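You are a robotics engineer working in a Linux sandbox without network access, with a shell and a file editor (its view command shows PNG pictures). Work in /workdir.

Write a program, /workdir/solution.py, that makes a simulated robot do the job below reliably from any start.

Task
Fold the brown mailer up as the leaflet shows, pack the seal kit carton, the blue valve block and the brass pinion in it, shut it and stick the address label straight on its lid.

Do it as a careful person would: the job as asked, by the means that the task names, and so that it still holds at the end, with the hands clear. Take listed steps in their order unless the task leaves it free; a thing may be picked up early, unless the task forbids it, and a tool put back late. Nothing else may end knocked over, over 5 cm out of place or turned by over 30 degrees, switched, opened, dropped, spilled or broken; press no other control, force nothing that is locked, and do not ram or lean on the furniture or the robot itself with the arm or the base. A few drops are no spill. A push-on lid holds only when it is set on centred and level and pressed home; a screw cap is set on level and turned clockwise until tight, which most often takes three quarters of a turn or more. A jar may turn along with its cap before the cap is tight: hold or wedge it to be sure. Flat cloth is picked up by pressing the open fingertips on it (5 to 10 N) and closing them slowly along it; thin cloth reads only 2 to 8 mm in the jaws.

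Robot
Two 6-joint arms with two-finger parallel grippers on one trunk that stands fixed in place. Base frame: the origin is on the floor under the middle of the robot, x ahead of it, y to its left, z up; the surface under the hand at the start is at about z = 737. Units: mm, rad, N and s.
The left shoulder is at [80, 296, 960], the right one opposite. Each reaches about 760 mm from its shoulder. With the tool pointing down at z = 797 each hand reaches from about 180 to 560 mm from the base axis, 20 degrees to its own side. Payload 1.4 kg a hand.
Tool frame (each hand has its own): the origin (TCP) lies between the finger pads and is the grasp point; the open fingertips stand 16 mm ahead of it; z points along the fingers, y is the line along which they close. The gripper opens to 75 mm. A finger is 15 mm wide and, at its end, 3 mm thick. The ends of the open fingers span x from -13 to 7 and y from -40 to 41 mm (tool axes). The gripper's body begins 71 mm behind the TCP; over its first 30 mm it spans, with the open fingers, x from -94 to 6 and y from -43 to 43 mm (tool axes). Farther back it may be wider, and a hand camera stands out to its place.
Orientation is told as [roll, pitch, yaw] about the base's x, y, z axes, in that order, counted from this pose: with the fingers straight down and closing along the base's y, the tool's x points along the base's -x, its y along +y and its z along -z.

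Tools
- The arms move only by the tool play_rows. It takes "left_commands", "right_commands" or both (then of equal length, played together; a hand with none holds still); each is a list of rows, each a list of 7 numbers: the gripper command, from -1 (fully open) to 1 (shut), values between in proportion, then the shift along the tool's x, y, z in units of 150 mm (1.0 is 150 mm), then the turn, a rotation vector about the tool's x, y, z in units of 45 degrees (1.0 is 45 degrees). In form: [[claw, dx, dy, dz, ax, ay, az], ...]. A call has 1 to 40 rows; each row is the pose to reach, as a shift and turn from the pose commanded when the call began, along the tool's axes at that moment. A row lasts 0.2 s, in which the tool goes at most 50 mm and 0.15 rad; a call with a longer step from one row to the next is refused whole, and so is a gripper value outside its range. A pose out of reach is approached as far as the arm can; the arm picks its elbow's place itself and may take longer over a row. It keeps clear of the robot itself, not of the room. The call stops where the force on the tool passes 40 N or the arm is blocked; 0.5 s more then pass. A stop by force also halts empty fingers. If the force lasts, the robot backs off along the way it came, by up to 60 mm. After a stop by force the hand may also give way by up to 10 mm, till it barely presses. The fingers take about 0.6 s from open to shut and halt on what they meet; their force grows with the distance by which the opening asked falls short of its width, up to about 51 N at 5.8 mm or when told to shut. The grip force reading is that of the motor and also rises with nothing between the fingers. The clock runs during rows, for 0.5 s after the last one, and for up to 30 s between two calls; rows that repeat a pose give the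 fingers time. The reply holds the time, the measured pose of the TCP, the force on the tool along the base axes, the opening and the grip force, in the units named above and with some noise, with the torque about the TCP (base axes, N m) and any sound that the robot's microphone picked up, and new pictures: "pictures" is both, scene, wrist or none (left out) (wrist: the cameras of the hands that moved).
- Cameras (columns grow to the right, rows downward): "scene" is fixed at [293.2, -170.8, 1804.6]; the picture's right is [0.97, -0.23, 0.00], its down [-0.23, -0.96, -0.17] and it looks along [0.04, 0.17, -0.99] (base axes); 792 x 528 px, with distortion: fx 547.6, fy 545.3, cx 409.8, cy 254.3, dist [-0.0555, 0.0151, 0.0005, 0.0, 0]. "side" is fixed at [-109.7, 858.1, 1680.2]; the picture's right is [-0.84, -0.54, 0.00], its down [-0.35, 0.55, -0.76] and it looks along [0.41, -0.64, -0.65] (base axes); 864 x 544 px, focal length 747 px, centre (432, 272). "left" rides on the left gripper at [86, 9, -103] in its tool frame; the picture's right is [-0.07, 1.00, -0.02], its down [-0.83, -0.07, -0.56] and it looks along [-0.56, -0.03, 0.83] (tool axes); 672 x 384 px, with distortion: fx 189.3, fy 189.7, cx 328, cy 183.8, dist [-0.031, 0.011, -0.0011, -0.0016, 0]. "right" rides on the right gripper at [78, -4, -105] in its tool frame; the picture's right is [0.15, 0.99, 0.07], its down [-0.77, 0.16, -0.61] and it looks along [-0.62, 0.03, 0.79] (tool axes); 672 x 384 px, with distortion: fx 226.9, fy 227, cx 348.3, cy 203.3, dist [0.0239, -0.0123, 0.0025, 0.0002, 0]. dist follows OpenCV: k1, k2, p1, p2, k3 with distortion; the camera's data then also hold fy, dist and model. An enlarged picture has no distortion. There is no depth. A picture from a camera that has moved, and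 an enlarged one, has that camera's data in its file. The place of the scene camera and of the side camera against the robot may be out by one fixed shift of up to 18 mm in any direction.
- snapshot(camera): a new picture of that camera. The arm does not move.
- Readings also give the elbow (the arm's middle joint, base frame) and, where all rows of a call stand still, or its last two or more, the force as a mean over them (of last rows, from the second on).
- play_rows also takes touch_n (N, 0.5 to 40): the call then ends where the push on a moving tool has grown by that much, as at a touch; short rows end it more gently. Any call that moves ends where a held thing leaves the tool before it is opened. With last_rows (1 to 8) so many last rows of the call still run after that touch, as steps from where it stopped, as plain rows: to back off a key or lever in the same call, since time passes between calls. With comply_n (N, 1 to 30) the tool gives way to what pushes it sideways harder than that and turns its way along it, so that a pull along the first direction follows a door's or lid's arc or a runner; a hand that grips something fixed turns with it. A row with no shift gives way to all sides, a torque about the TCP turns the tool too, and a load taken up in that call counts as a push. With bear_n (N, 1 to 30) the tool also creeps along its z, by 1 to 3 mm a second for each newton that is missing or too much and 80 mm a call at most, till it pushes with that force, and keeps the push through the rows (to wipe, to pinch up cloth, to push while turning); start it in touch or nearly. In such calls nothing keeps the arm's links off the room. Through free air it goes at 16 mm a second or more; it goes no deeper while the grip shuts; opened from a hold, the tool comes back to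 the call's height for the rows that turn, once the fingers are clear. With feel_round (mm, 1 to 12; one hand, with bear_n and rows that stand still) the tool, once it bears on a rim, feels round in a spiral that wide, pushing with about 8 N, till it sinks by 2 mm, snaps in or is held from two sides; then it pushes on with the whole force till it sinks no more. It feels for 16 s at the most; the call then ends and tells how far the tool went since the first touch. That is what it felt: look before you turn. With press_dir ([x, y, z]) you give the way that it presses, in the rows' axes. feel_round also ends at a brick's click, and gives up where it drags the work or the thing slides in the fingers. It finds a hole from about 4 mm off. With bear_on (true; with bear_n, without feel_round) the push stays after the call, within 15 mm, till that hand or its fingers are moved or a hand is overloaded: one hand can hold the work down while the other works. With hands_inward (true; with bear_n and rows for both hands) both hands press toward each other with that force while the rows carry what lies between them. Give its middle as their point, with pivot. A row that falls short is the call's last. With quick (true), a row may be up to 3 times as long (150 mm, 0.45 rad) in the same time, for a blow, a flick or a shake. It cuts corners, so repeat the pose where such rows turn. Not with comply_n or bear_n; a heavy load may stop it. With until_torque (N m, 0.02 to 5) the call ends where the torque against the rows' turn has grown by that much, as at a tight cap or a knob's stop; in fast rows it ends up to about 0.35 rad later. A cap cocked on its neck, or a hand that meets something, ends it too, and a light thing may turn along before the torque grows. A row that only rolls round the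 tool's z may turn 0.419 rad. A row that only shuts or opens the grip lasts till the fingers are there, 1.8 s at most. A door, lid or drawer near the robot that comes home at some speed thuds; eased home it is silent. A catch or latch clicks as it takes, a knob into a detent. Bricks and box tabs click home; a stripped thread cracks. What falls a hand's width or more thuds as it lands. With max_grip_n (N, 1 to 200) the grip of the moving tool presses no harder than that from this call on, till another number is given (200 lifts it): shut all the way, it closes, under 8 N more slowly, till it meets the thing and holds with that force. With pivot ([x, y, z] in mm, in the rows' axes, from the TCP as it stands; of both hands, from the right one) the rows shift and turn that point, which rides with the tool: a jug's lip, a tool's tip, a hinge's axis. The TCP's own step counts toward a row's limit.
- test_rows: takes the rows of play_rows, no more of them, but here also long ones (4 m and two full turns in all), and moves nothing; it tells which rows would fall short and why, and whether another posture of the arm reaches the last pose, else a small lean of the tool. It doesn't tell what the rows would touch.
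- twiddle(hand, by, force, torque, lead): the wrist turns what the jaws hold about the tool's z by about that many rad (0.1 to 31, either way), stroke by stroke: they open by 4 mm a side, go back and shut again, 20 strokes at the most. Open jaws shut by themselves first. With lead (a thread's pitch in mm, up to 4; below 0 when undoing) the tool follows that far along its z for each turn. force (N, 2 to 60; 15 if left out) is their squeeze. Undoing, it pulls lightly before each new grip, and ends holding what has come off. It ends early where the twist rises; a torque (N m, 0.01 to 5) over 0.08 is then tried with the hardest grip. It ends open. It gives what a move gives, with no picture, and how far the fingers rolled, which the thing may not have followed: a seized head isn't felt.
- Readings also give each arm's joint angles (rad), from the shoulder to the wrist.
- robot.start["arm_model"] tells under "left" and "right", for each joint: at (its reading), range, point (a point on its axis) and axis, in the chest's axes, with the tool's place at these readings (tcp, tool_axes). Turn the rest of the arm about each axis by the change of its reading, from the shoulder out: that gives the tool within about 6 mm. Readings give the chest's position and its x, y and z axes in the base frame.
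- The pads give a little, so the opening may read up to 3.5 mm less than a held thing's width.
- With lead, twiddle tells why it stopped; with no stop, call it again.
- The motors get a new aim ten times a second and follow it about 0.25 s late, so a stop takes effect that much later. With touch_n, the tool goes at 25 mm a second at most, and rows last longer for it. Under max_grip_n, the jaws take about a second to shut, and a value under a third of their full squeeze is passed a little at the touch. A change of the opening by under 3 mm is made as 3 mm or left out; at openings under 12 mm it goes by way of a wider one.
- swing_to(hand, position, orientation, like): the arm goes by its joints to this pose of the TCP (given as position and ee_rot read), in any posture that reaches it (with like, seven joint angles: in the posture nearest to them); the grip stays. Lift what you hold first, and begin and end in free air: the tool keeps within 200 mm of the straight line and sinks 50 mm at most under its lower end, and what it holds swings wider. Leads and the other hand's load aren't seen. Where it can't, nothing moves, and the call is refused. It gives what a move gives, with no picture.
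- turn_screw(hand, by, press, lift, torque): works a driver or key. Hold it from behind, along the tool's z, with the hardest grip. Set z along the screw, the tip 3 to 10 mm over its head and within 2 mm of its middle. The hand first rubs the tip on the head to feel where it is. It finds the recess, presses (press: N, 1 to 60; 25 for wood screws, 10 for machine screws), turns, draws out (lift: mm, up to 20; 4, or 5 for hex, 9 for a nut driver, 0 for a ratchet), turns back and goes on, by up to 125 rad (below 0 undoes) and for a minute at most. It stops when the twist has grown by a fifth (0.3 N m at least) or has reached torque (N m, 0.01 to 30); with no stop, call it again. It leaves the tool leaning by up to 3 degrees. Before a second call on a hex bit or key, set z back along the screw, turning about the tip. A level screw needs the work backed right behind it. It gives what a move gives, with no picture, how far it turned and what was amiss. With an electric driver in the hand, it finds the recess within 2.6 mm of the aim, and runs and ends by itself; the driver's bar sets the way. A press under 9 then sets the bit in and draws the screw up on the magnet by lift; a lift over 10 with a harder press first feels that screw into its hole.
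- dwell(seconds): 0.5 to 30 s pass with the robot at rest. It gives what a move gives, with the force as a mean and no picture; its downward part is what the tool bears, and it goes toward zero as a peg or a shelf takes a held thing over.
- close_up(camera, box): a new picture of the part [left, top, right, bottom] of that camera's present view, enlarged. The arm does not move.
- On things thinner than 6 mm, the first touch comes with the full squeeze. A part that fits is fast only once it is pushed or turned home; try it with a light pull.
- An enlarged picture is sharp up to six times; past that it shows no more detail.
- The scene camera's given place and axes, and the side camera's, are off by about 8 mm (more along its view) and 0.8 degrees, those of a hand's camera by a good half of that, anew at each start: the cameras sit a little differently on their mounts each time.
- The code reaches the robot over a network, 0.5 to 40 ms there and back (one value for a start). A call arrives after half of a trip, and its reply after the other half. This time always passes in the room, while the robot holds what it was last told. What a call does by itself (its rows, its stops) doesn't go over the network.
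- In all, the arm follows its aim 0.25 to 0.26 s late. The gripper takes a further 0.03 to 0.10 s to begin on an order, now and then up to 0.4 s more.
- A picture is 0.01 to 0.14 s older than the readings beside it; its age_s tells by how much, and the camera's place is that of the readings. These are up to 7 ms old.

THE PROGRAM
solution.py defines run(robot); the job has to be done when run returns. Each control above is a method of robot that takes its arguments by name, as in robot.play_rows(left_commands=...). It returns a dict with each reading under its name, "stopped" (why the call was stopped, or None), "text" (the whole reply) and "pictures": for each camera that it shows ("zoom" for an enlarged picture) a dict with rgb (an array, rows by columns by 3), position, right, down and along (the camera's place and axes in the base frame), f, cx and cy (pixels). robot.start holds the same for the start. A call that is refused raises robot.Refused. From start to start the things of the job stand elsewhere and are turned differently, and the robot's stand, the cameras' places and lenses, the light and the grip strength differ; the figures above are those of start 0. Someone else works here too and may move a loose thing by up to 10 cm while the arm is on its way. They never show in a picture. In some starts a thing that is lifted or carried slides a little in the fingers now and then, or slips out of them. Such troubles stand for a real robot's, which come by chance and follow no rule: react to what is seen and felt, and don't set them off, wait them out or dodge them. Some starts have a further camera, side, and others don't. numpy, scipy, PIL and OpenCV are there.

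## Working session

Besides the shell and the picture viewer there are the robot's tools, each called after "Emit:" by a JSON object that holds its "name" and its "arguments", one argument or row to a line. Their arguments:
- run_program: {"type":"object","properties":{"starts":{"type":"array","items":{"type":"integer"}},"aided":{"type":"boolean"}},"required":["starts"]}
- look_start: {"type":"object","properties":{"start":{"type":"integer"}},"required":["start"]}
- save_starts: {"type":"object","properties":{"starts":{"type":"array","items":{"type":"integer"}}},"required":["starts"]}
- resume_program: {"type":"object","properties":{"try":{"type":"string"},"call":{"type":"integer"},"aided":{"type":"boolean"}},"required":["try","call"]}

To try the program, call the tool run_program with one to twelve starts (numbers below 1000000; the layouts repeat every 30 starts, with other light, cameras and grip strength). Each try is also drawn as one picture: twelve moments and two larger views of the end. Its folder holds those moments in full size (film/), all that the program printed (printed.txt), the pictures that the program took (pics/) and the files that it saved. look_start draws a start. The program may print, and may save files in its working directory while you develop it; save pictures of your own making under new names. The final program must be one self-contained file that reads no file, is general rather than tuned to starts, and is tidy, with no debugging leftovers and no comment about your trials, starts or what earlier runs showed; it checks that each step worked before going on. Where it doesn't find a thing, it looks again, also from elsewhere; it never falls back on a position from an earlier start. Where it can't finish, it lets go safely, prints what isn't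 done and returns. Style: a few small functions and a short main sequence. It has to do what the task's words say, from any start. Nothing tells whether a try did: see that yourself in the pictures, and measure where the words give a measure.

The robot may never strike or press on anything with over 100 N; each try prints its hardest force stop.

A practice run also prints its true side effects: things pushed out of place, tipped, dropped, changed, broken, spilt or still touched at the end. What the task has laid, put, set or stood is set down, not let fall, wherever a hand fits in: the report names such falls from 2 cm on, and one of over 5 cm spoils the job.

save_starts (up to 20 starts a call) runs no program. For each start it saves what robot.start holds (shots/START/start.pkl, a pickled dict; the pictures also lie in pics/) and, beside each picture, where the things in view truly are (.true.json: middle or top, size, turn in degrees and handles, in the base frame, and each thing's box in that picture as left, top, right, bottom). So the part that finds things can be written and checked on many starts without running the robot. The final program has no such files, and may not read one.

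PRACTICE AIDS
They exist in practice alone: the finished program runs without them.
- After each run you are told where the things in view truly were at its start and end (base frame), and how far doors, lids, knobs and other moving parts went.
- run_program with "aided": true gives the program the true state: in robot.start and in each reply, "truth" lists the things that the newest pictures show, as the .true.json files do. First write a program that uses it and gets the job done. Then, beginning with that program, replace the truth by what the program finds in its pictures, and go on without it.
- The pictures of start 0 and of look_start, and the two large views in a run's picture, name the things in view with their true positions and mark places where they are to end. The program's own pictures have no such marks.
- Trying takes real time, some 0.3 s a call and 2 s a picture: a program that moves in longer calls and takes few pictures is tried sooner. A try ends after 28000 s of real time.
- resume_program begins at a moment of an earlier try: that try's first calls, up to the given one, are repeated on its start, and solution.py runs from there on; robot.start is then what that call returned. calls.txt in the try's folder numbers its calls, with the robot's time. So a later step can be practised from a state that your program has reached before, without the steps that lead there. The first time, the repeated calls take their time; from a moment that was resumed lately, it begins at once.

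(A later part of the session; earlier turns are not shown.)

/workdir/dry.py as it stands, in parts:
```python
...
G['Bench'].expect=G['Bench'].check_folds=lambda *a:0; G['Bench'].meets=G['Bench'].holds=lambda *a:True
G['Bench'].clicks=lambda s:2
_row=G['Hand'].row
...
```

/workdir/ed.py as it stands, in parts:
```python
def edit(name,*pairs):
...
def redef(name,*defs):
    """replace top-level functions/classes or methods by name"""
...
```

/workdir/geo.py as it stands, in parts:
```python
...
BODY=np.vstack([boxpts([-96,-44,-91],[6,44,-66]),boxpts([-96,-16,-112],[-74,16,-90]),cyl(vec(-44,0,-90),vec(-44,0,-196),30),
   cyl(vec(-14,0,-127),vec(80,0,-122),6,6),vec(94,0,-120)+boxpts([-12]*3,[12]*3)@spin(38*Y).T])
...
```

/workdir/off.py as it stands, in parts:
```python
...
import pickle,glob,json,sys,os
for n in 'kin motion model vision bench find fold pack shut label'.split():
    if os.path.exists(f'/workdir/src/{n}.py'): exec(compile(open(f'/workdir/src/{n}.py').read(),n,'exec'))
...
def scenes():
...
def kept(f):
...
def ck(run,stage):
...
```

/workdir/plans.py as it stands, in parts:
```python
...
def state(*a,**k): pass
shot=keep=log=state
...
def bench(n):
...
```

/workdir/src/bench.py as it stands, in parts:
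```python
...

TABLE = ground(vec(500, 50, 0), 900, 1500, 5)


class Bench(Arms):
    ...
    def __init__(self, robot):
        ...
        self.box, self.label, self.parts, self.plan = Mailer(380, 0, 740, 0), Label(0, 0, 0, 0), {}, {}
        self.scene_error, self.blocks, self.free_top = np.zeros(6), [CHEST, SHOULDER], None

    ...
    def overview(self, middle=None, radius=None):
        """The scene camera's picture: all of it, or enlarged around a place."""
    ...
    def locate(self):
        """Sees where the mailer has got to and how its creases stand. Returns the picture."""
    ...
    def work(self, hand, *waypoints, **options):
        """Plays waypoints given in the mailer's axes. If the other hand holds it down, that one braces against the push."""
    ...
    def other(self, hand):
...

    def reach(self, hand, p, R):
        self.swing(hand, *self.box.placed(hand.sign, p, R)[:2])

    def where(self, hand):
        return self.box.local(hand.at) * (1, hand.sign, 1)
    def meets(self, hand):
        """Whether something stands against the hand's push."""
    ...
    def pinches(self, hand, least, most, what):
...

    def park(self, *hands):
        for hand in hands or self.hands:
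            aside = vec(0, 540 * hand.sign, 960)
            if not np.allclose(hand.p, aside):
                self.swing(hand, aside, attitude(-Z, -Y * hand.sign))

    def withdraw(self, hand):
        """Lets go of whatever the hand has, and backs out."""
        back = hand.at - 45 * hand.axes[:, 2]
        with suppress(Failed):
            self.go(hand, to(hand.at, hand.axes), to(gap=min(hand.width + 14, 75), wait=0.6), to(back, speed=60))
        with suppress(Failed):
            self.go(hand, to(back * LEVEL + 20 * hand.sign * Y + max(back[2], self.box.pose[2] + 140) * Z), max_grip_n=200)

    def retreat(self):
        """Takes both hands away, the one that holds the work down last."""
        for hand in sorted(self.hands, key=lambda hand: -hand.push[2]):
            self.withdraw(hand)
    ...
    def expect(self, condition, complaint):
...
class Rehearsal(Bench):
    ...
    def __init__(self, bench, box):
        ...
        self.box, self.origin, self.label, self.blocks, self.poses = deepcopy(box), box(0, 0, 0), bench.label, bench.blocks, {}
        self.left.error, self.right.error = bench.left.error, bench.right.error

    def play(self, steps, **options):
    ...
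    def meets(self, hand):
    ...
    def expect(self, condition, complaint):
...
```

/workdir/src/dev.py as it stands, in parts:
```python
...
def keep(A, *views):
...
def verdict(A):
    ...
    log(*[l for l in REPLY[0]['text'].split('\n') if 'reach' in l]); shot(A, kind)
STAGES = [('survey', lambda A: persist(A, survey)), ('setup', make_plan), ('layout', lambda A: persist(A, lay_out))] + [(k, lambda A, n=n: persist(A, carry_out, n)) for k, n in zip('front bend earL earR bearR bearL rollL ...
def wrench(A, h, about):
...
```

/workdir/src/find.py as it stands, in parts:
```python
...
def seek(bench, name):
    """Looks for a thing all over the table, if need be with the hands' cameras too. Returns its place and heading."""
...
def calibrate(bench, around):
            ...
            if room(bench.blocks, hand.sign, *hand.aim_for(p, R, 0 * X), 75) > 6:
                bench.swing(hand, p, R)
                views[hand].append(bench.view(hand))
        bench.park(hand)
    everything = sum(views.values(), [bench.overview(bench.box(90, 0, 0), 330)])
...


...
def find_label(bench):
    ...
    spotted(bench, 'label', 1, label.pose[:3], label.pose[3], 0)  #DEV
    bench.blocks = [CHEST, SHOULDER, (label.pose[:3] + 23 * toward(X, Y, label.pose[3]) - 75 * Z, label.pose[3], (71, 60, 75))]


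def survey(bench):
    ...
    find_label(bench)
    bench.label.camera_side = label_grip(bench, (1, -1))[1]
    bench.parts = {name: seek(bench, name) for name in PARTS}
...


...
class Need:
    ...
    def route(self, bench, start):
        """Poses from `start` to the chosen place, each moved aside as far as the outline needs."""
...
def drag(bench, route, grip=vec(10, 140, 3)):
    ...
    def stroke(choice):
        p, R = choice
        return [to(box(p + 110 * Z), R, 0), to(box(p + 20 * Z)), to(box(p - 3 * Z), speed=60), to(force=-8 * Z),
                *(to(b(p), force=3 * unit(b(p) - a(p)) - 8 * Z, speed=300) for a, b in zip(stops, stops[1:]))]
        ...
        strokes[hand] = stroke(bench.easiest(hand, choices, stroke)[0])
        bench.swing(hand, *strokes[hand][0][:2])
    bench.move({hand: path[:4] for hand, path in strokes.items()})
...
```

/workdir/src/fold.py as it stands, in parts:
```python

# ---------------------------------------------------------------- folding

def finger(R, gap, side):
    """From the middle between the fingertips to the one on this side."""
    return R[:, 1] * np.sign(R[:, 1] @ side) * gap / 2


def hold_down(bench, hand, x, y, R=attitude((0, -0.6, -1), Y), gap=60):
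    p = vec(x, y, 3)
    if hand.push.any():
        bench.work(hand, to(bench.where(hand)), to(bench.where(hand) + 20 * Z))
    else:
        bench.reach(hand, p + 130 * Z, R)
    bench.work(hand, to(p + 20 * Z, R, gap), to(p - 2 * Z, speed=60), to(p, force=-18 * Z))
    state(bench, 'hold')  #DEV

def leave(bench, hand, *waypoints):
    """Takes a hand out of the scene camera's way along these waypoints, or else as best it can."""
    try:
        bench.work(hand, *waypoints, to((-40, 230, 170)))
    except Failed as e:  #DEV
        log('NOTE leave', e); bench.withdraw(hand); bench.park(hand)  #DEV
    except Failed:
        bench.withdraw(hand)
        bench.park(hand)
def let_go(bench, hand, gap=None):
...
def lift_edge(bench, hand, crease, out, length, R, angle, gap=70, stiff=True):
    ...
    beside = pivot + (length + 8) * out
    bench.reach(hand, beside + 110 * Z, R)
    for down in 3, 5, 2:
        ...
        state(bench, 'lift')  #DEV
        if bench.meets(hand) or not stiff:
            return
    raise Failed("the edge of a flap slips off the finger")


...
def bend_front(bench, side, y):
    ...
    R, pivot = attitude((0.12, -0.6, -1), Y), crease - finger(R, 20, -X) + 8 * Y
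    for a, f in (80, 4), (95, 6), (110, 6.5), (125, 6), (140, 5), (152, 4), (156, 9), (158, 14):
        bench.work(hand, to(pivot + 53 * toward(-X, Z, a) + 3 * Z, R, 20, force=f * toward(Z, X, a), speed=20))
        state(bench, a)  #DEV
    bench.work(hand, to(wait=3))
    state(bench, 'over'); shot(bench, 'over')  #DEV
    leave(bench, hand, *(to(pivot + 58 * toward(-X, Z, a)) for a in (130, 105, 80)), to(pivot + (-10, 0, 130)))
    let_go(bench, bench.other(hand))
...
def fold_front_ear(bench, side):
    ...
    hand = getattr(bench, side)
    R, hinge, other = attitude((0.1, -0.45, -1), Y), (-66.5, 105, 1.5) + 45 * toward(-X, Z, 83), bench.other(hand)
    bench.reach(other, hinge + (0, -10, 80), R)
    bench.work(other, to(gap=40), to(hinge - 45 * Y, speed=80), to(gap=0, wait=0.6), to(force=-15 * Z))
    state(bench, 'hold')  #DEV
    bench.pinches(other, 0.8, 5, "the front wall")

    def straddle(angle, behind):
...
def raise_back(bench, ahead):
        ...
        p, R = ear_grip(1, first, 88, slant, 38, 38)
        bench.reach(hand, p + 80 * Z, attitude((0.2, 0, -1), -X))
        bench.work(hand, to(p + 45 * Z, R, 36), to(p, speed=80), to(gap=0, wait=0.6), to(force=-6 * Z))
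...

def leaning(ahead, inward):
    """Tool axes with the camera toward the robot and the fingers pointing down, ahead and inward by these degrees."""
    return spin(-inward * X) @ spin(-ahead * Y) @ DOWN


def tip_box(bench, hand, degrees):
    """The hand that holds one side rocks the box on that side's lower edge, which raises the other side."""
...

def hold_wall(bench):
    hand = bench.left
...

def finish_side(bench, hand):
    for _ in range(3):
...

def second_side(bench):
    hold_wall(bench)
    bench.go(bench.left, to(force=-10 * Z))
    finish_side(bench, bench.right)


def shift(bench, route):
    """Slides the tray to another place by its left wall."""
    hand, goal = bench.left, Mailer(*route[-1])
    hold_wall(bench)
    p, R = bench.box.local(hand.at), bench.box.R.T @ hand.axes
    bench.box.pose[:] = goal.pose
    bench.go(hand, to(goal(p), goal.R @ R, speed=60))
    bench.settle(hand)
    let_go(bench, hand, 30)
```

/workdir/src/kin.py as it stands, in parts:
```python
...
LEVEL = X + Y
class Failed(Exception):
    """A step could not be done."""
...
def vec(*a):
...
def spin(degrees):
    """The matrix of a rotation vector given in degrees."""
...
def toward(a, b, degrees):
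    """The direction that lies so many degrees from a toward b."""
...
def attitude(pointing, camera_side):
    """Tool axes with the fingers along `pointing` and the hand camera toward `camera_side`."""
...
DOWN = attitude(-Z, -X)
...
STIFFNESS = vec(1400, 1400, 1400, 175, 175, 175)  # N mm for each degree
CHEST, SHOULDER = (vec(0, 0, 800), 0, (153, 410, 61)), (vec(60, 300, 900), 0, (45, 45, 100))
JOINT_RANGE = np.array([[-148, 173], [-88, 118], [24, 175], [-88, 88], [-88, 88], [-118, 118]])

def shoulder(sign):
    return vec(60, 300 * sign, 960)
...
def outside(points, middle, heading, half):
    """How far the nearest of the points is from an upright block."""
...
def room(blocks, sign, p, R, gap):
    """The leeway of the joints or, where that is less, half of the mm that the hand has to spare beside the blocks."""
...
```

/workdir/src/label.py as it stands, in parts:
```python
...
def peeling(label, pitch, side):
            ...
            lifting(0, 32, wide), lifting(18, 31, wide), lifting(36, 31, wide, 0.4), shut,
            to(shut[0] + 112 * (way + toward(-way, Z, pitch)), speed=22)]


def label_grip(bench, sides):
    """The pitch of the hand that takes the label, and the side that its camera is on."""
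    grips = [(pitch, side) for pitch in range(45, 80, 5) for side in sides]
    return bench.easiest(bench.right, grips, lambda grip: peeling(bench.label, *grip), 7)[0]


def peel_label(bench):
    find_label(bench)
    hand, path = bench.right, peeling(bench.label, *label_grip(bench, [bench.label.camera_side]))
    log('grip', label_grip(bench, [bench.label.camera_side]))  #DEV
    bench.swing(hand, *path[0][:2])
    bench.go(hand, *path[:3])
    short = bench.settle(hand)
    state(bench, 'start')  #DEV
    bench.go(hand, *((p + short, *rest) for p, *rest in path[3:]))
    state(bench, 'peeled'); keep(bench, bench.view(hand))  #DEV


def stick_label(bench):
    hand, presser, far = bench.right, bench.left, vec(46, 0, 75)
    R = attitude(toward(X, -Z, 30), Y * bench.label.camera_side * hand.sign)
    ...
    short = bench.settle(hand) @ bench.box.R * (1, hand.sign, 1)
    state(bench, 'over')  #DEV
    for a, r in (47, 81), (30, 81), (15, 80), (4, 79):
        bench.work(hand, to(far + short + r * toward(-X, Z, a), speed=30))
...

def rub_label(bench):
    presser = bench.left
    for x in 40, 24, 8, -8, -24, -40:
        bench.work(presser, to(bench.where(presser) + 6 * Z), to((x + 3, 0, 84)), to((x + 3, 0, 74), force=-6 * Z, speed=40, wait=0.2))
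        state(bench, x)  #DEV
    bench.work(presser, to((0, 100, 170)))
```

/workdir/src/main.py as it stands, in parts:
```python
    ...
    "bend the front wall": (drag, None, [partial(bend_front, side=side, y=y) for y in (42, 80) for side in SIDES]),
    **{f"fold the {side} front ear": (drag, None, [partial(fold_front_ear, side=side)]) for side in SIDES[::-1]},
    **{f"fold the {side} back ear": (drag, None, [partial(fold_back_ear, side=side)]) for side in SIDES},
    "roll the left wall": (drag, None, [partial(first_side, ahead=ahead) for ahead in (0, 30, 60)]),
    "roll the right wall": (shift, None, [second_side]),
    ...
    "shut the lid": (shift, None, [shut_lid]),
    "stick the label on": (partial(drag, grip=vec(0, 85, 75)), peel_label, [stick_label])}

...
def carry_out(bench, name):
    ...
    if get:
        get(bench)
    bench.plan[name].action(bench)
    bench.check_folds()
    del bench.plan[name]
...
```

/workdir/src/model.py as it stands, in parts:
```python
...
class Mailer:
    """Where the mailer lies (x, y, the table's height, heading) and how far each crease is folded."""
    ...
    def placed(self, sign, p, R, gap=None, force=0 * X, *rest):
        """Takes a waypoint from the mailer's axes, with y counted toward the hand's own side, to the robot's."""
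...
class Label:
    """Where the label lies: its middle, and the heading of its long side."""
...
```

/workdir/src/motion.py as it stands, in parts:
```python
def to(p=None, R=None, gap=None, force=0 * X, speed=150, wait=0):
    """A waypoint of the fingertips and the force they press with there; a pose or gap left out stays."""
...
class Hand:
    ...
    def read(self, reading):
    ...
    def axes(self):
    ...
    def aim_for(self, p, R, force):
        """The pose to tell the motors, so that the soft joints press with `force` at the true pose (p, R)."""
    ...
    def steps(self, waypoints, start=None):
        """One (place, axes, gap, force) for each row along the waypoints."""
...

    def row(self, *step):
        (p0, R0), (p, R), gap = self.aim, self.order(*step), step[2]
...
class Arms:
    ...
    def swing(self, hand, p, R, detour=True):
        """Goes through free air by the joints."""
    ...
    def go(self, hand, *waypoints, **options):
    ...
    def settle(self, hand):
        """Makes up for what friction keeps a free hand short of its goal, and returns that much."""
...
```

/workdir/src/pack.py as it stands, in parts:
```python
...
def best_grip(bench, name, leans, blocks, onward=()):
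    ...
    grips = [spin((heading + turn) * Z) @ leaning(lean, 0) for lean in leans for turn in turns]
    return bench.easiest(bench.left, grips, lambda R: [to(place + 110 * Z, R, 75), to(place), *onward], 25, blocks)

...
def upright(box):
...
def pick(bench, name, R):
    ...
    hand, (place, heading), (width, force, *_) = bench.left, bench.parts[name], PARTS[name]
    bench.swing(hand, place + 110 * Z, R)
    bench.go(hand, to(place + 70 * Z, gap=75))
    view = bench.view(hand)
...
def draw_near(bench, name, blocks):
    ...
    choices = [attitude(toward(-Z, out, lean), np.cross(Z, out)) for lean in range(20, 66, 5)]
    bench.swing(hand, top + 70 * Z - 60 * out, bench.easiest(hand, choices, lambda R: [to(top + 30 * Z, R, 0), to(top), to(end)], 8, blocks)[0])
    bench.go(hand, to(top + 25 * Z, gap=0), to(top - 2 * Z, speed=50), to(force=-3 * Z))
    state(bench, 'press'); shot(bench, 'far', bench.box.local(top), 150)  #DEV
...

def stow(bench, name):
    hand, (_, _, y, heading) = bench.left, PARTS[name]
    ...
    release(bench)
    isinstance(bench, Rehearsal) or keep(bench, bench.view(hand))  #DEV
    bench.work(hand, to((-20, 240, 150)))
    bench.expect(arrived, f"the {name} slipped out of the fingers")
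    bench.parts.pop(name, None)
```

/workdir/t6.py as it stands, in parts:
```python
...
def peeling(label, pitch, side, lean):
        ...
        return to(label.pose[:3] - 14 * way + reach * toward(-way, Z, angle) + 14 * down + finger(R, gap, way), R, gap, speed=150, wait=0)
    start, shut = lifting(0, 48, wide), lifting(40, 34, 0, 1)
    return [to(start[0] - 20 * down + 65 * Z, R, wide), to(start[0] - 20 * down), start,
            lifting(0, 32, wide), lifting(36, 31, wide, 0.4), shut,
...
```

View /workdir/pics/m.png

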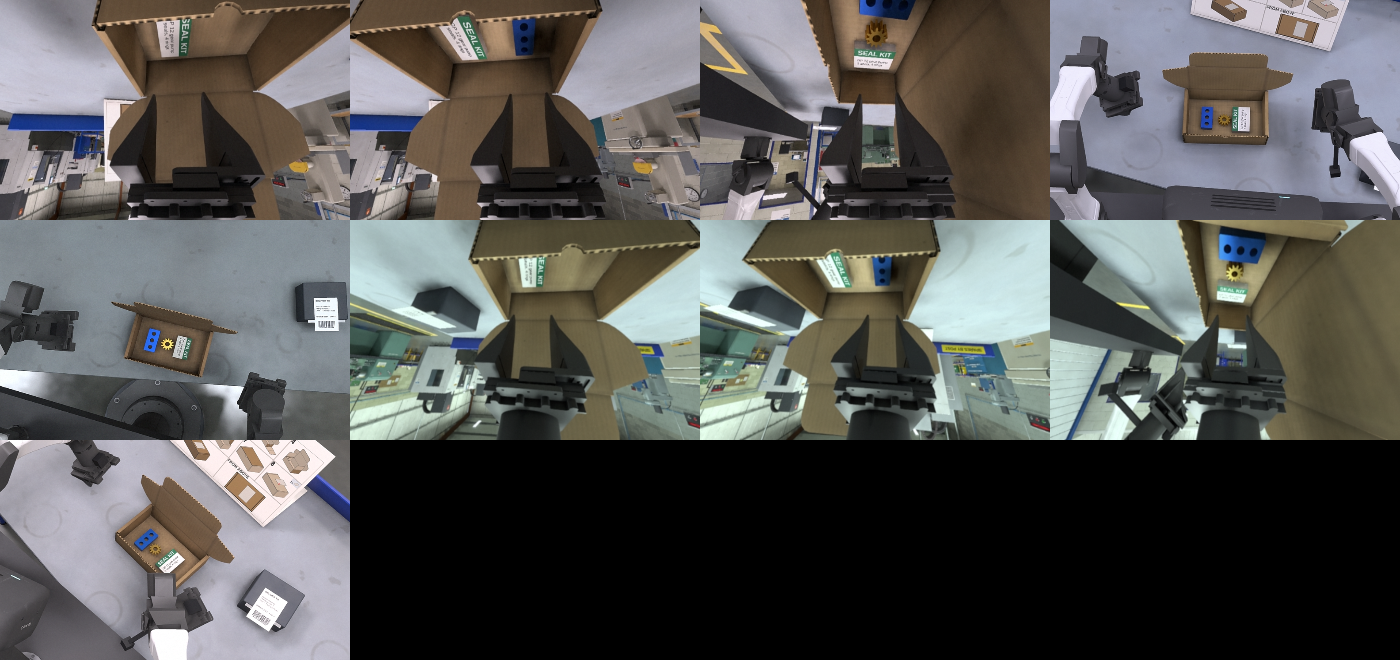

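```bash
cd /workdir && cp -r src old/src_074 && python3 - <<'E'
from ed import *
edit('kin','CHEST, SHOULDER = (vec(0, 0, 800), 0, (153, 410, 61)), (vec(60, 300, 900), 0, (45, 45, 100))',
 'CHEST = vec(0, 0, 800), 0, (153, 410, 61)  # a block: its middle, heading and half sizes\nBODY = [CHEST] + [(vec(60, y, 900), 0, (45, 45, 100)) for y in (300, -300)]')
edit('bench','np.zeros(6), [CHEST, SHOULDER], None','np.zeros(6), BODY, None')
redef('bench','''
    def easiest(self, hand, choices, path, enough=12, blocks=None):
        """Returns the first choice whose path(choice) leaves the hand enough room, or else the best one; and that room."""
        rooms = []
        for choice in choices:
            rooms.append(hand.room_along(path(choice), blocks or self.blocks))
            if rooms[-1] > enough:
                break
        return choices[np.argmax(rooms)], max(rooms)
''','''
    def reach(self, hand, p, R):
        self.travel(hand, *self.box.placed(hand.sign, p, R)[:2])
''','''
    def park(self, *hands):
        for hand in hands or self.hands:
            aside = vec(0, 540 * hand.sign, 960)
            if not np.allclose(hand.p, aside):
                self.travel(hand, aside, attitude(-Z, -Y * hand.sign))
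''','''
    def withdraw(self, hand):
        """Lets go of whatever the hand has, a part only after setting it down, and backs out."""
        if hand.gap == 0 and hand.width > 20:
            with suppress(Failed):
                self.go(hand, to(hand.at * LEVEL + (self.box.pose[2] + 3) * Z), touch_n=10)
        with suppress(Failed):
            self.go(hand, to(hand.at, hand.axes), to(gap=min(hand.width + 14, 75), wait=0.6), to(hand.at - 45 * hand.axes[:, 2], speed=60))
        with suppress(Failed):
            self.go(hand, to(self.above(hand, hand.p) + 10 * hand.sign * Y), max_grip_n=200)
''')
edit('bench','''    def reach(self, hand, p, R):''','''    def above(self, hand, p):
        """A place over p that is higher than the things on the table, and easier to reach."""
        return p + max(0, self.box.pose[2] + 130 - p[2]) * (Z + (vec(330, 300 * hand.sign, 0) - p) * LEVEL / 700)

    def travel(self, hand, p, R):
        start, end = self.above(hand, hand.p), self.above(hand, p)
        if start[2] > hand.p[2] + 5:
            self.go(hand, to(start))
        self.swing(hand, end, R)
        if end[2] > p[2] + 5:
            self.go(hand, to(p))

    def reach(self, hand, p, R):''',
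'''        self.left.error, self.right.error = bench.left.error, bench.right.error
''','''        for hand, real in zip(self.hands, bench.hands):
            hand.error, hand.p, hand.R = real.error, *box.placed(hand.sign, *BESIDE)[:2]
''',
'TABLE = ground(vec(500, 50, 0), 900, 1500, 5)\n','TABLE = ground(vec(500, 50, 0), 900, 1500, 5)\nBESIDE = vec(-40, 230, 160), leaning(30, 12)  # a pose beside the mailer, out of the scene camera\'s way\n')
edit('motion','''    def row(self, *step):''','''    def room_along(self, waypoints, blocks):
        return min(room(blocks, self.sign, *pose, gap)
                   for p, R, gap, force in self.steps(waypoints, waypoints[0][:4]) for pose in ((p, R), self.aim_for(p, R, force)))

    def row(self, *step):''')
LEANING='''def leaning(ahead, inward):
    """Tool axes with the camera toward the robot and the fingers pointing down, ahead and inward by these degrees."""
    return spin(-inward * X) @ spin(-ahead * Y) @ DOWN


'''
edit('kin','def shoulder(sign):',LEANING+'def shoulder(sign):')
edit('fold',LEANING,'','to((-40, 230, 170)))','to(*BESIDE))',
 '''    if hand.push.any():
        bench.work(hand, to(bench.where(hand)), to(bench.where(hand) + 20 * Z))
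    else:
        bench.reach(hand, p + 130 * Z, R)
''','''    bench.reach(hand, p + 95 * Z, R)
''',
 'bench.reach(hand, beside + 110 * Z, R)','bench.reach(hand, beside + 45 * Z, R)',
 '''        if bench.meets(hand) or not stiff:
            return
    raise Failed("the edge of a flap slips off the finger")
''','''        if bench.meets(hand) or not stiff:
            break
''',
 '''    for a, f in (80, 4), (95, 6), (110, 6.5), (125, 6), (140, 5), (152, 4), (156, 9), (158, 14):
''','''    bench.other(hand).push = -13 * Z
    for a, f in (80, 4), (95, 6), (110, 6.5), (125, 6), (140, 5), (152, 4), (156, 9), (158, 14):
''',
 '''    state(bench, 'over'); shot(bench, 'over')  #DEV
''','''    state(bench, 'over')  #DEV
''',
 '''    R, hinge, other = attitude((0.1, -0.45, -1), Y), (-66.5, 105, 1.5) + 45 * toward(-X, Z, 83), bench.other(hand)
    bench.reach(other, hinge + (0, -10, 80), R)
    bench.work(other, to(gap=40), to(hinge - 45 * Y, speed=80), to(gap=0, wait=0.6), to(force=-15 * Z))
    state(bench, 'hold')  #DEV
    bench.pinches(other, 0.8, 5, "the front wall")
''','''    R, hinge, other = FRONT_WALL[1], vec(-72, 105, 46), bench.other(hand)
    hold_wall(bench, other, FRONT_WALL, 15)
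''',
 'bench.reach(hand, p + 80 * Z, attitude((0.2, 0, -1), -X))','bench.reach(hand, p + 50 * Z, attitude((0.2, 0, -1), -X))',
 '''# ---------------------------------------------------------------- folding

''','''# ---------------------------------------------------------------- folding

# Where and how a wall is pinched, and how far apart the fingers may then be.
FRONT_WALL = vec(-72, 60, 46), attitude((0.1, -0.45, -1), Y), (0.8, 5)
SIDE_WALL = vec(28, 105, 22), leaning(39, 0), (6, 13)


''')
s=open('src/fold.py').read(); i=s.index('def hold_wall'); j=s.index('def finish_side'); s=s[:i]+s[j:]
s=s.replace('def leave(bench','''def hold_wall(bench, hand, wall, force=0):
    p, R, widths = wall
    bench.reach(hand, (p - 60 * R[:, 2]) * LEVEL + 128 * Z, R)
    bench.work(hand, to(gap=40), to(p, speed=80), to(gap=0, wait=0.6), to(force=-force * Z))
    state(bench, 'wall')  #DEV
    bench.pinches(hand, *widths, "a wall")


def leave(bench''')
open('src/fold.py','w').write(s)
redef('fold','''
def second_side(bench):
    hold_wall(bench, bench.left, SIDE_WALL, 10)
    finish_side(bench, bench.right)
''','''
def shift(bench, route):
    """Slides the mailer along by a wall that stands."""
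    wall, hands = (SIDE_WALL, [bench.left]) if bench.box.fold["left outer"] else (FRONT_WALL, bench.hands)
    paths = {hand: [Mailer(*pose).placed(hand.sign, *to(*wall[:2], 0, speed=80)) for pose in (bench.box.pose, *route)] for hand in hands}
    hand = max(hands, key=lambda hand: hand.room_along(paths[hand], bench.blocks))
    hold_wall(bench, hand, wall)
    bench.box.pose[:] = route[-1]
    bench.go(hand, *paths[hand])
    bench.settle(hand)
    state(bench, 'shift')  #DEV
    let_go(bench, hand, 30)
''')
edit('find','''                bench.swing(hand, p, R)
                views[hand].append(bench.view(hand))
''','''                with suppress(Failed):
                    bench.travel(hand, p, R)
                    views[hand].append(bench.view(hand))
''','[CHEST, SHOULDER, (label','[*BODY, (label',
 '''        return [to(box(p + 110 * Z), R, 0), to(box(p + 20 * Z)), to(box(p - 3 * Z), speed=60), to(force=-8 * Z),''',
 '''        return [to(box(p + 40 * Z), R, 0), to(box(p + 20 * Z)), to(box(p - 3 * Z), speed=60), to(force=-8 * Z),''',
 'bench.swing(hand, *strokes[hand][0][:2])','bench.travel(hand, *strokes[hand][0][:2])',
 'label_grip(bench, (1, -1))','label_grip(bench, (-1, 1))')
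edit('pack','to(place), *onward], 25, blocks)','to(place), *onward], 25, bench.blocks + blocks)',
 'bench.swing(hand, place + 110 * Z, R)\n    bench.go(hand, to(place + 70 * Z, gap=75))','bench.travel(hand, place + 70 * Z, R)\n    bench.go(hand, to(gap=75))',
 '[to(place + 110 * Z, R, 75), to(place)','[to(bench.above(bench.left, place + 70 * Z), R, 75), to(place + 70 * Z), to(place)',
 '''    bench.swing(hand, top + 70 * Z - 60 * out, bench.easiest(hand, choices, lambda R: [to(top + 30 * Z, R, 0), to(top), to(end)], 8, blocks)[0])
''','''    R = bench.easiest(hand, choices, lambda R: [to(top + 30 * Z, R, 0), to(top), to(end)], 8, bench.blocks + blocks)[0]
    bench.travel(hand, top + 70 * Z - 60 * out, R)
''',
 '''    isinstance(bench, Rehearsal) or keep(bench, bench.view(hand))  #DEV
    bench.work(hand, to((-20, 240, 150)))
    bench.expect(arrived, f"the {name} slipped out of the fingers")
''','''    leave(bench, hand, to((0, 170, 125)))
    bench.expect(arrived or not lies_outside(bench, name), f"the {name} slipped out of the fingers")
''','def stow(bench','''def lies_outside(bench, name):
    with suppress(Failed):
        return outside(seek(bench, name)[:1], *upright(bench.box)[0]) > 0


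def stow(bench''')
redef('label','''
def label_grip(bench, sides):
    """The pitch of the hand that takes the label, and the side that its camera is on."""
    grips = [(pitch, side) for side in sides for pitch in range(45, 80, 5)]
    return bench.easiest(bench.right, grips, lambda grip: peeling(bench.label, *grip), 10, BODY)[0]
''','''
def peel_label(bench):
    find_label(bench)
    bench.expect(on_feeder(bench.overview(), bench.label), "there is no label on the feeder")
    hand, path = bench.right, peeling(bench.label, *label_grip(bench, [bench.label.camera_side]))
    log('grip', label_grip(bench, [bench.label.camera_side]))  #DEV
    bench.travel(hand, *path[0][:2])
    bench.go(hand, *path[:3])
    short = bench.settle(hand)
    state(bench, 'start')  #DEV
    bench.go(hand, *((p + short, *rest) for p, *rest in path[3:]))
    state(bench, 'peeled'); keep(bench, bench.view(hand))  #DEV
    bench.expect(not on_feeder(bench.view(hand), bench.label), "the label has stayed on the feeder")
''','''
def rub_label(bench):
    hand = bench.left
    bench.reach(hand, vec(43, 10, 128), attitude((0, -0.6, -1), Y))
    for x in 43, 27, 11, -5, -21, -37:
        bench.work(hand, to((x, 0, 84), gap=0), to((x, 0, 74), force=-6 * Z, speed=40, wait=0.2), to((x, 0, 80)))
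    leave(bench, hand, to((0, 50, 130)))


def check_label(bench):
    """Measures the pale patch on the lid."""
    bench.park()
    view, grid = bench.locate(), ground(75 * Z, 124, 170, 1)
    brown = sample(view.brown, view.pixels(bench.box(grid)))
    pale = ndimage.binary_opening(brown < np.percentile(brown, 85) - 0.25, iterations=3)
    middle, size, turn = cv2.minAreaRect(grid[pale][:, :2].astype("f"))
    log('  pale', np.round(middle, 1), np.round(size), round((turn + 45) % 90 - 45, 1))  #DEV
    bench.expect(np.allclose(sorted(size), (64, 96), atol=10), "the whole label is not to be seen on the lid")
    bench.expect(abs((turn + 45) % 90 - 45) < 6 and np.hypot(*middle) < 15, "the label is not straight and in the middle")
''')
edit('label','def peel_label','''def on_feeder(view, label):
    """The label is lighter than the table, and the bare feeder darker."""
    face = ground(10 * X, 60, 50, 3) @ spin(label.pose[3] * Z).T + label.pose[:3]
    table = table_colour(view, ground(label.pose[:3] - 75 * Z, 400, 400, 10))
    log('  feeder', np.nanmedian(sample(view.light, view.pixels(face))) / table.mean())  #DEV
    return np.nanmedian(sample(view.light, view.pixels(face))) > 0.85 * table.mean()


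def peel_label''','''    bench.park(hand)
    rub_label(bench)
''','''    bench.park(hand)
    let_go(bench, presser)
''')
edit('main','''front ear": (drag,''','''front ear": (shift,''','''back ear": (drag,''','''back ear": (shift,''','''left wall": (drag,''','''left wall": (shift,''',
 '''    "stick the label on": (partial(drag, grip=vec(0, 85, 75)), peel_label, [stick_label])}''',
 '''    "stick the label on": (partial(drag, grip=vec(0, 85, 75)), peel_label, [stick_label]),
    "rub the label down": (partial(drag, grip=vec(0, 85, 75)), None, [rub_label])}''',
 '''        get(bench)
''','''        get(bench)
        bench.locate()
''')
edit('dev',"shut label'.split()","shut label rub'.split()","(A.park(), A.robot.snapshot(camera='scene'), verdict(A), shot(A, 'end', (0, 0, 74), 150), shot(A, 'end', (0, 0, 74), 150, 'scene'))","(A.park(), A.robot.snapshot(camera='scene'), verdict(A), shot(A, 'end', (0, 0, 74), 150), check_label(A))")
E
python3 - <<'E'
from off import *
# on_feeder / pale offline
for n in 71,72,70:
    ds=[kept(f) for f in sorted(glob.glob(f'runs/074_start{n}/k*.pkl'))[-6:]]
    d=[d for d in ds if d['views'][0].hand and d['views'][0].hand.side=='right'][-1]; L=Label(*ck(f'074_start{n}','label')[1]['label'][1]['pose']); on_feeder(d['views'][0],L)
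r=[]
log=lambda *a: r.append(a[1])
for name,pic,T in scenes():
    if name[0]=='p': t=T['address label']; v=View(pic,np.zeros(6)); s,p,h=spot(v,PATTERNS['label'],vec(*t['centre'])-75*Z,100,100); on_feeder(v,Label(*p+75*Z,h))
print(np.sort(np.array(r)*10))
for n in '074_start71','074_start72','073_start63','073_start64','073_start65','073_start84':
    d=kept(sorted(glob.glob(f'runs/{n}/k*.pkl'))[-1]); view=d['views'][0]; grid=ground(75 * Z, 124, 170, 1)
    brown = sample(view.brown, view.pixels(d['box'](grid))); pale = ndimage.binary_opening(brown < np.percentile(brown, 85) - 0.25, iterations=3)
    print(n,np.percentile(brown,(15,85))*10,cv2.minAreaRect(grid[pale][:, :2].astype("f")))
print(cv2.minAreaRect(grid[pale&False][:, :2].astype("f")))
H,rest=ck('074_start66','label'); h=H[1]; B=object.__new__(Bench); B.right=h
for n,x,y,hd in pickle.load(open('labels.pkl','rb')):
    B.label=Label(x,y,812,hd); g=label_grip(B,(-1,1)); print(n,g,round(h.room_along(peeling(B.label,*g),BODY)),end='; ')
E
```

```text
  feeder 0.6034152
  feeder 0.51136893
  feeder 1.3397329
  feeder 1.1498053
  feeder 1.6845899
  feeder 1.4406416
  feeder 1.3314936
  feeder 1.3890324
  feeder 1.5859418
  feeder 1.2557554
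  feeder 1.0602655
  feeder 1.3482149
  feeder 1.1578714
  feeder 1.352106
  feeder 1.2793466
[]
074_start71 [-0.  4.] ((-0.5, 24.0), (120.0, 123.0), 90.0)
074_start72 [0.  4.6] ((-6.5, -1.5), (65.0, 97.0), 90.0)
073_start63 [-0.9  3.9] ((5.032524108886719, 23.431079864501953), (123.51355743408203, 112.2437515258789), 88.69805145263672)
073_start64 [0.4 5.9] ((4.0, -0.5), (65.0, 96.0), 90.0)
073_start65 [0.  4.9] ((5.999992370605469, 24.999996185302734), (109.99998474121094, 117.99998474121094), -0.0)
073_start84 [0.3 4.7] ((-3.0, -5.0), (64.0, 96.0), 90.0)
((0.0, 0.0), (0.0, 0.0), 0.0)
0 (60, -1) 13; 1 (45, 1) 30; 2 (45, 1) 14; 3 (45, -1) 11; 4 (45, -1) 54; 5 (45, 1) 35; 6 (75, 1) -5; 6 (75, 1) -5; 7 (55, -1) 15; 8 (45, -1) -9; 9 (45, -1) -6; 10 (45, 1) 41; 11 (45, -1) 13; 12 (45, -1) 16; 13 (45, -1) 0; 14 (45, 1) 44; 15 (45, 1) 11; 16 (50, 1) 13; 17 (45, -1) 14; 18 (45, -1) 30; 19 (45, 1) 20; 20 (45, 1) 42; 21 (55, -1) 14; 22 (45, -1) 16; 23 (55, -1) 13; 24 (60, -1) 14; 25 (45, 1) 30; 26 (45, -1) 25; 27 (50, 1) 13; 28 (65, -1) 15; 29 (45, -1) 36; 
```

```bash
cd /workdir && python3 - <<'E'
from ed import *
edit('label','''    start, shut = lifting(0, 48, wide), lifting(40, 34, 0, 1)
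''','''    start, shut = lifting(0, 46, wide), lifting(40, 34, 0, 1)
    off = shut[0] + 78 * (way + toward(-way, Z, pitch))
''','''            to(shut[0] + 112 * (way + toward(-way, Z, pitch)), speed=22)]''','''            to(off, speed=22), to(off - 25 * R[:, 2] + 25 * Z, speed=30)]''',
'for side in sides for pitch in range(45, 80, 5)]','for side in sides for pitch in (45, 50, 55, 40, 60, 65, 35, 70, 75, 80)]')
E
python3 - <<'E'
from off import *
for run in '074_start66','074_start73':
  H,rest=ck(run,'label'); h=H[1]; B=object.__new__(Bench); B.right=h
  for n,x,y,hd in pickle.load(open('labels.pkl','rb')):
    if n in (6,8,9,10,13,27): B.label=Label(x,y,812,hd); g=label_grip(B,(-1,1)); print(n,g,round(h.room_along(peeling(B.label,*g),BODY)),end='; ')
  print()
E
./mk && export OMP_NUM_THREADS=1 OPENBLAS_NUM_THREADS=1 && sed -i "s/G\['Bench'\].clicks=lambda s:2/G['Bench'].clicks=lambda s:2; G['check_label']=G['on_feeder']=lambda *a:1/" dry.py && (python3 dry.py 16 > /tmp/d6.txt 2>&1 & python3 dry.py 8 > /tmp/d24.txt 2>&1; wait; cut -c1-900 /tmp/d6.txt /tmp/d24.txt)
```

```text
6 (80, 1) -4; 6 (80, 1) -4; 8 (35, -1) 15; 9 (40, 1) 10; 10 (45, 1) 48; 13 (40, 1) 14; 27 (50, 1) 13; 
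6 (80, 1) -3; 6 (80, 1) -3; 8 (35, -1) 11; 9 (35, 1) 15; 10 (45, 1) 44; 13 (40, 1) 10; 27 (50, 1) 12; 
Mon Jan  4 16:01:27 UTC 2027
plan (340,220,20) 7a (340,40,35) 9c (320,160,5) 4 (320,120,-5) 4 7 7 7c (440,40,5) 10 40 40 39 9 (450,20,15) 8 34;aside block [510. 530. 747.5] 66.0;aside pinion [410. 480. 747.5] 66.0;
!! left J6 drag:924=0 drag:927=0 drag:929=0 drag:931>retreat:703>withdraw:696=-2 drag:931>retreat:703>withdraw:698=-2
dry: t 652 calls 481
MB 193
plan (390,180,10) 18a 18a 16 15 (340,180,-10) 6 6 2b (440,20,0) 12 23 23 23 10 13 26;drawn carton [465.6 482.8 739.5];aside carton [520. 460. 739.5] 86.0;
!! right J3 first_side:1151>raise_back:1083=1 first_side:1151>raise_back:1085>let_go:974>leave:964=2 first_side:1151>raise_back:1086=2
dry: t 594 calls 433
MB 193
```

```bash
cd /workdir && ls && wc -l src/*.py
```

```text
__pycache__
ba.py
cal0.py
cal1.py
dry.py
ed.py
errs.pkl
exp
feas.py
feas2.py
fit0.py
geo.py
kin0.py
labels.pkl
last
lay.py
lg
lim.py
mk
mont.py
off.py
old
pics
plans.py
plans.txt
runs
scan
shots
sm
solution.py
src
start0
t.py
t2.py
t3.py
t4.py
t5.py
t6.py
t7.py
tab.py
tops.pkl
var.py
  168 src/bench.py
  134 src/dev.py
  190 src/find.py
  239 src/fold.py
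  122 src/kin.py
   89 src/label.py
   54 src/main.py
  143 src/model.py
  147 src/motion.py
  161 src/pack.py
  113 src/shut.py
  161 src/vision.py
 1721 total
```

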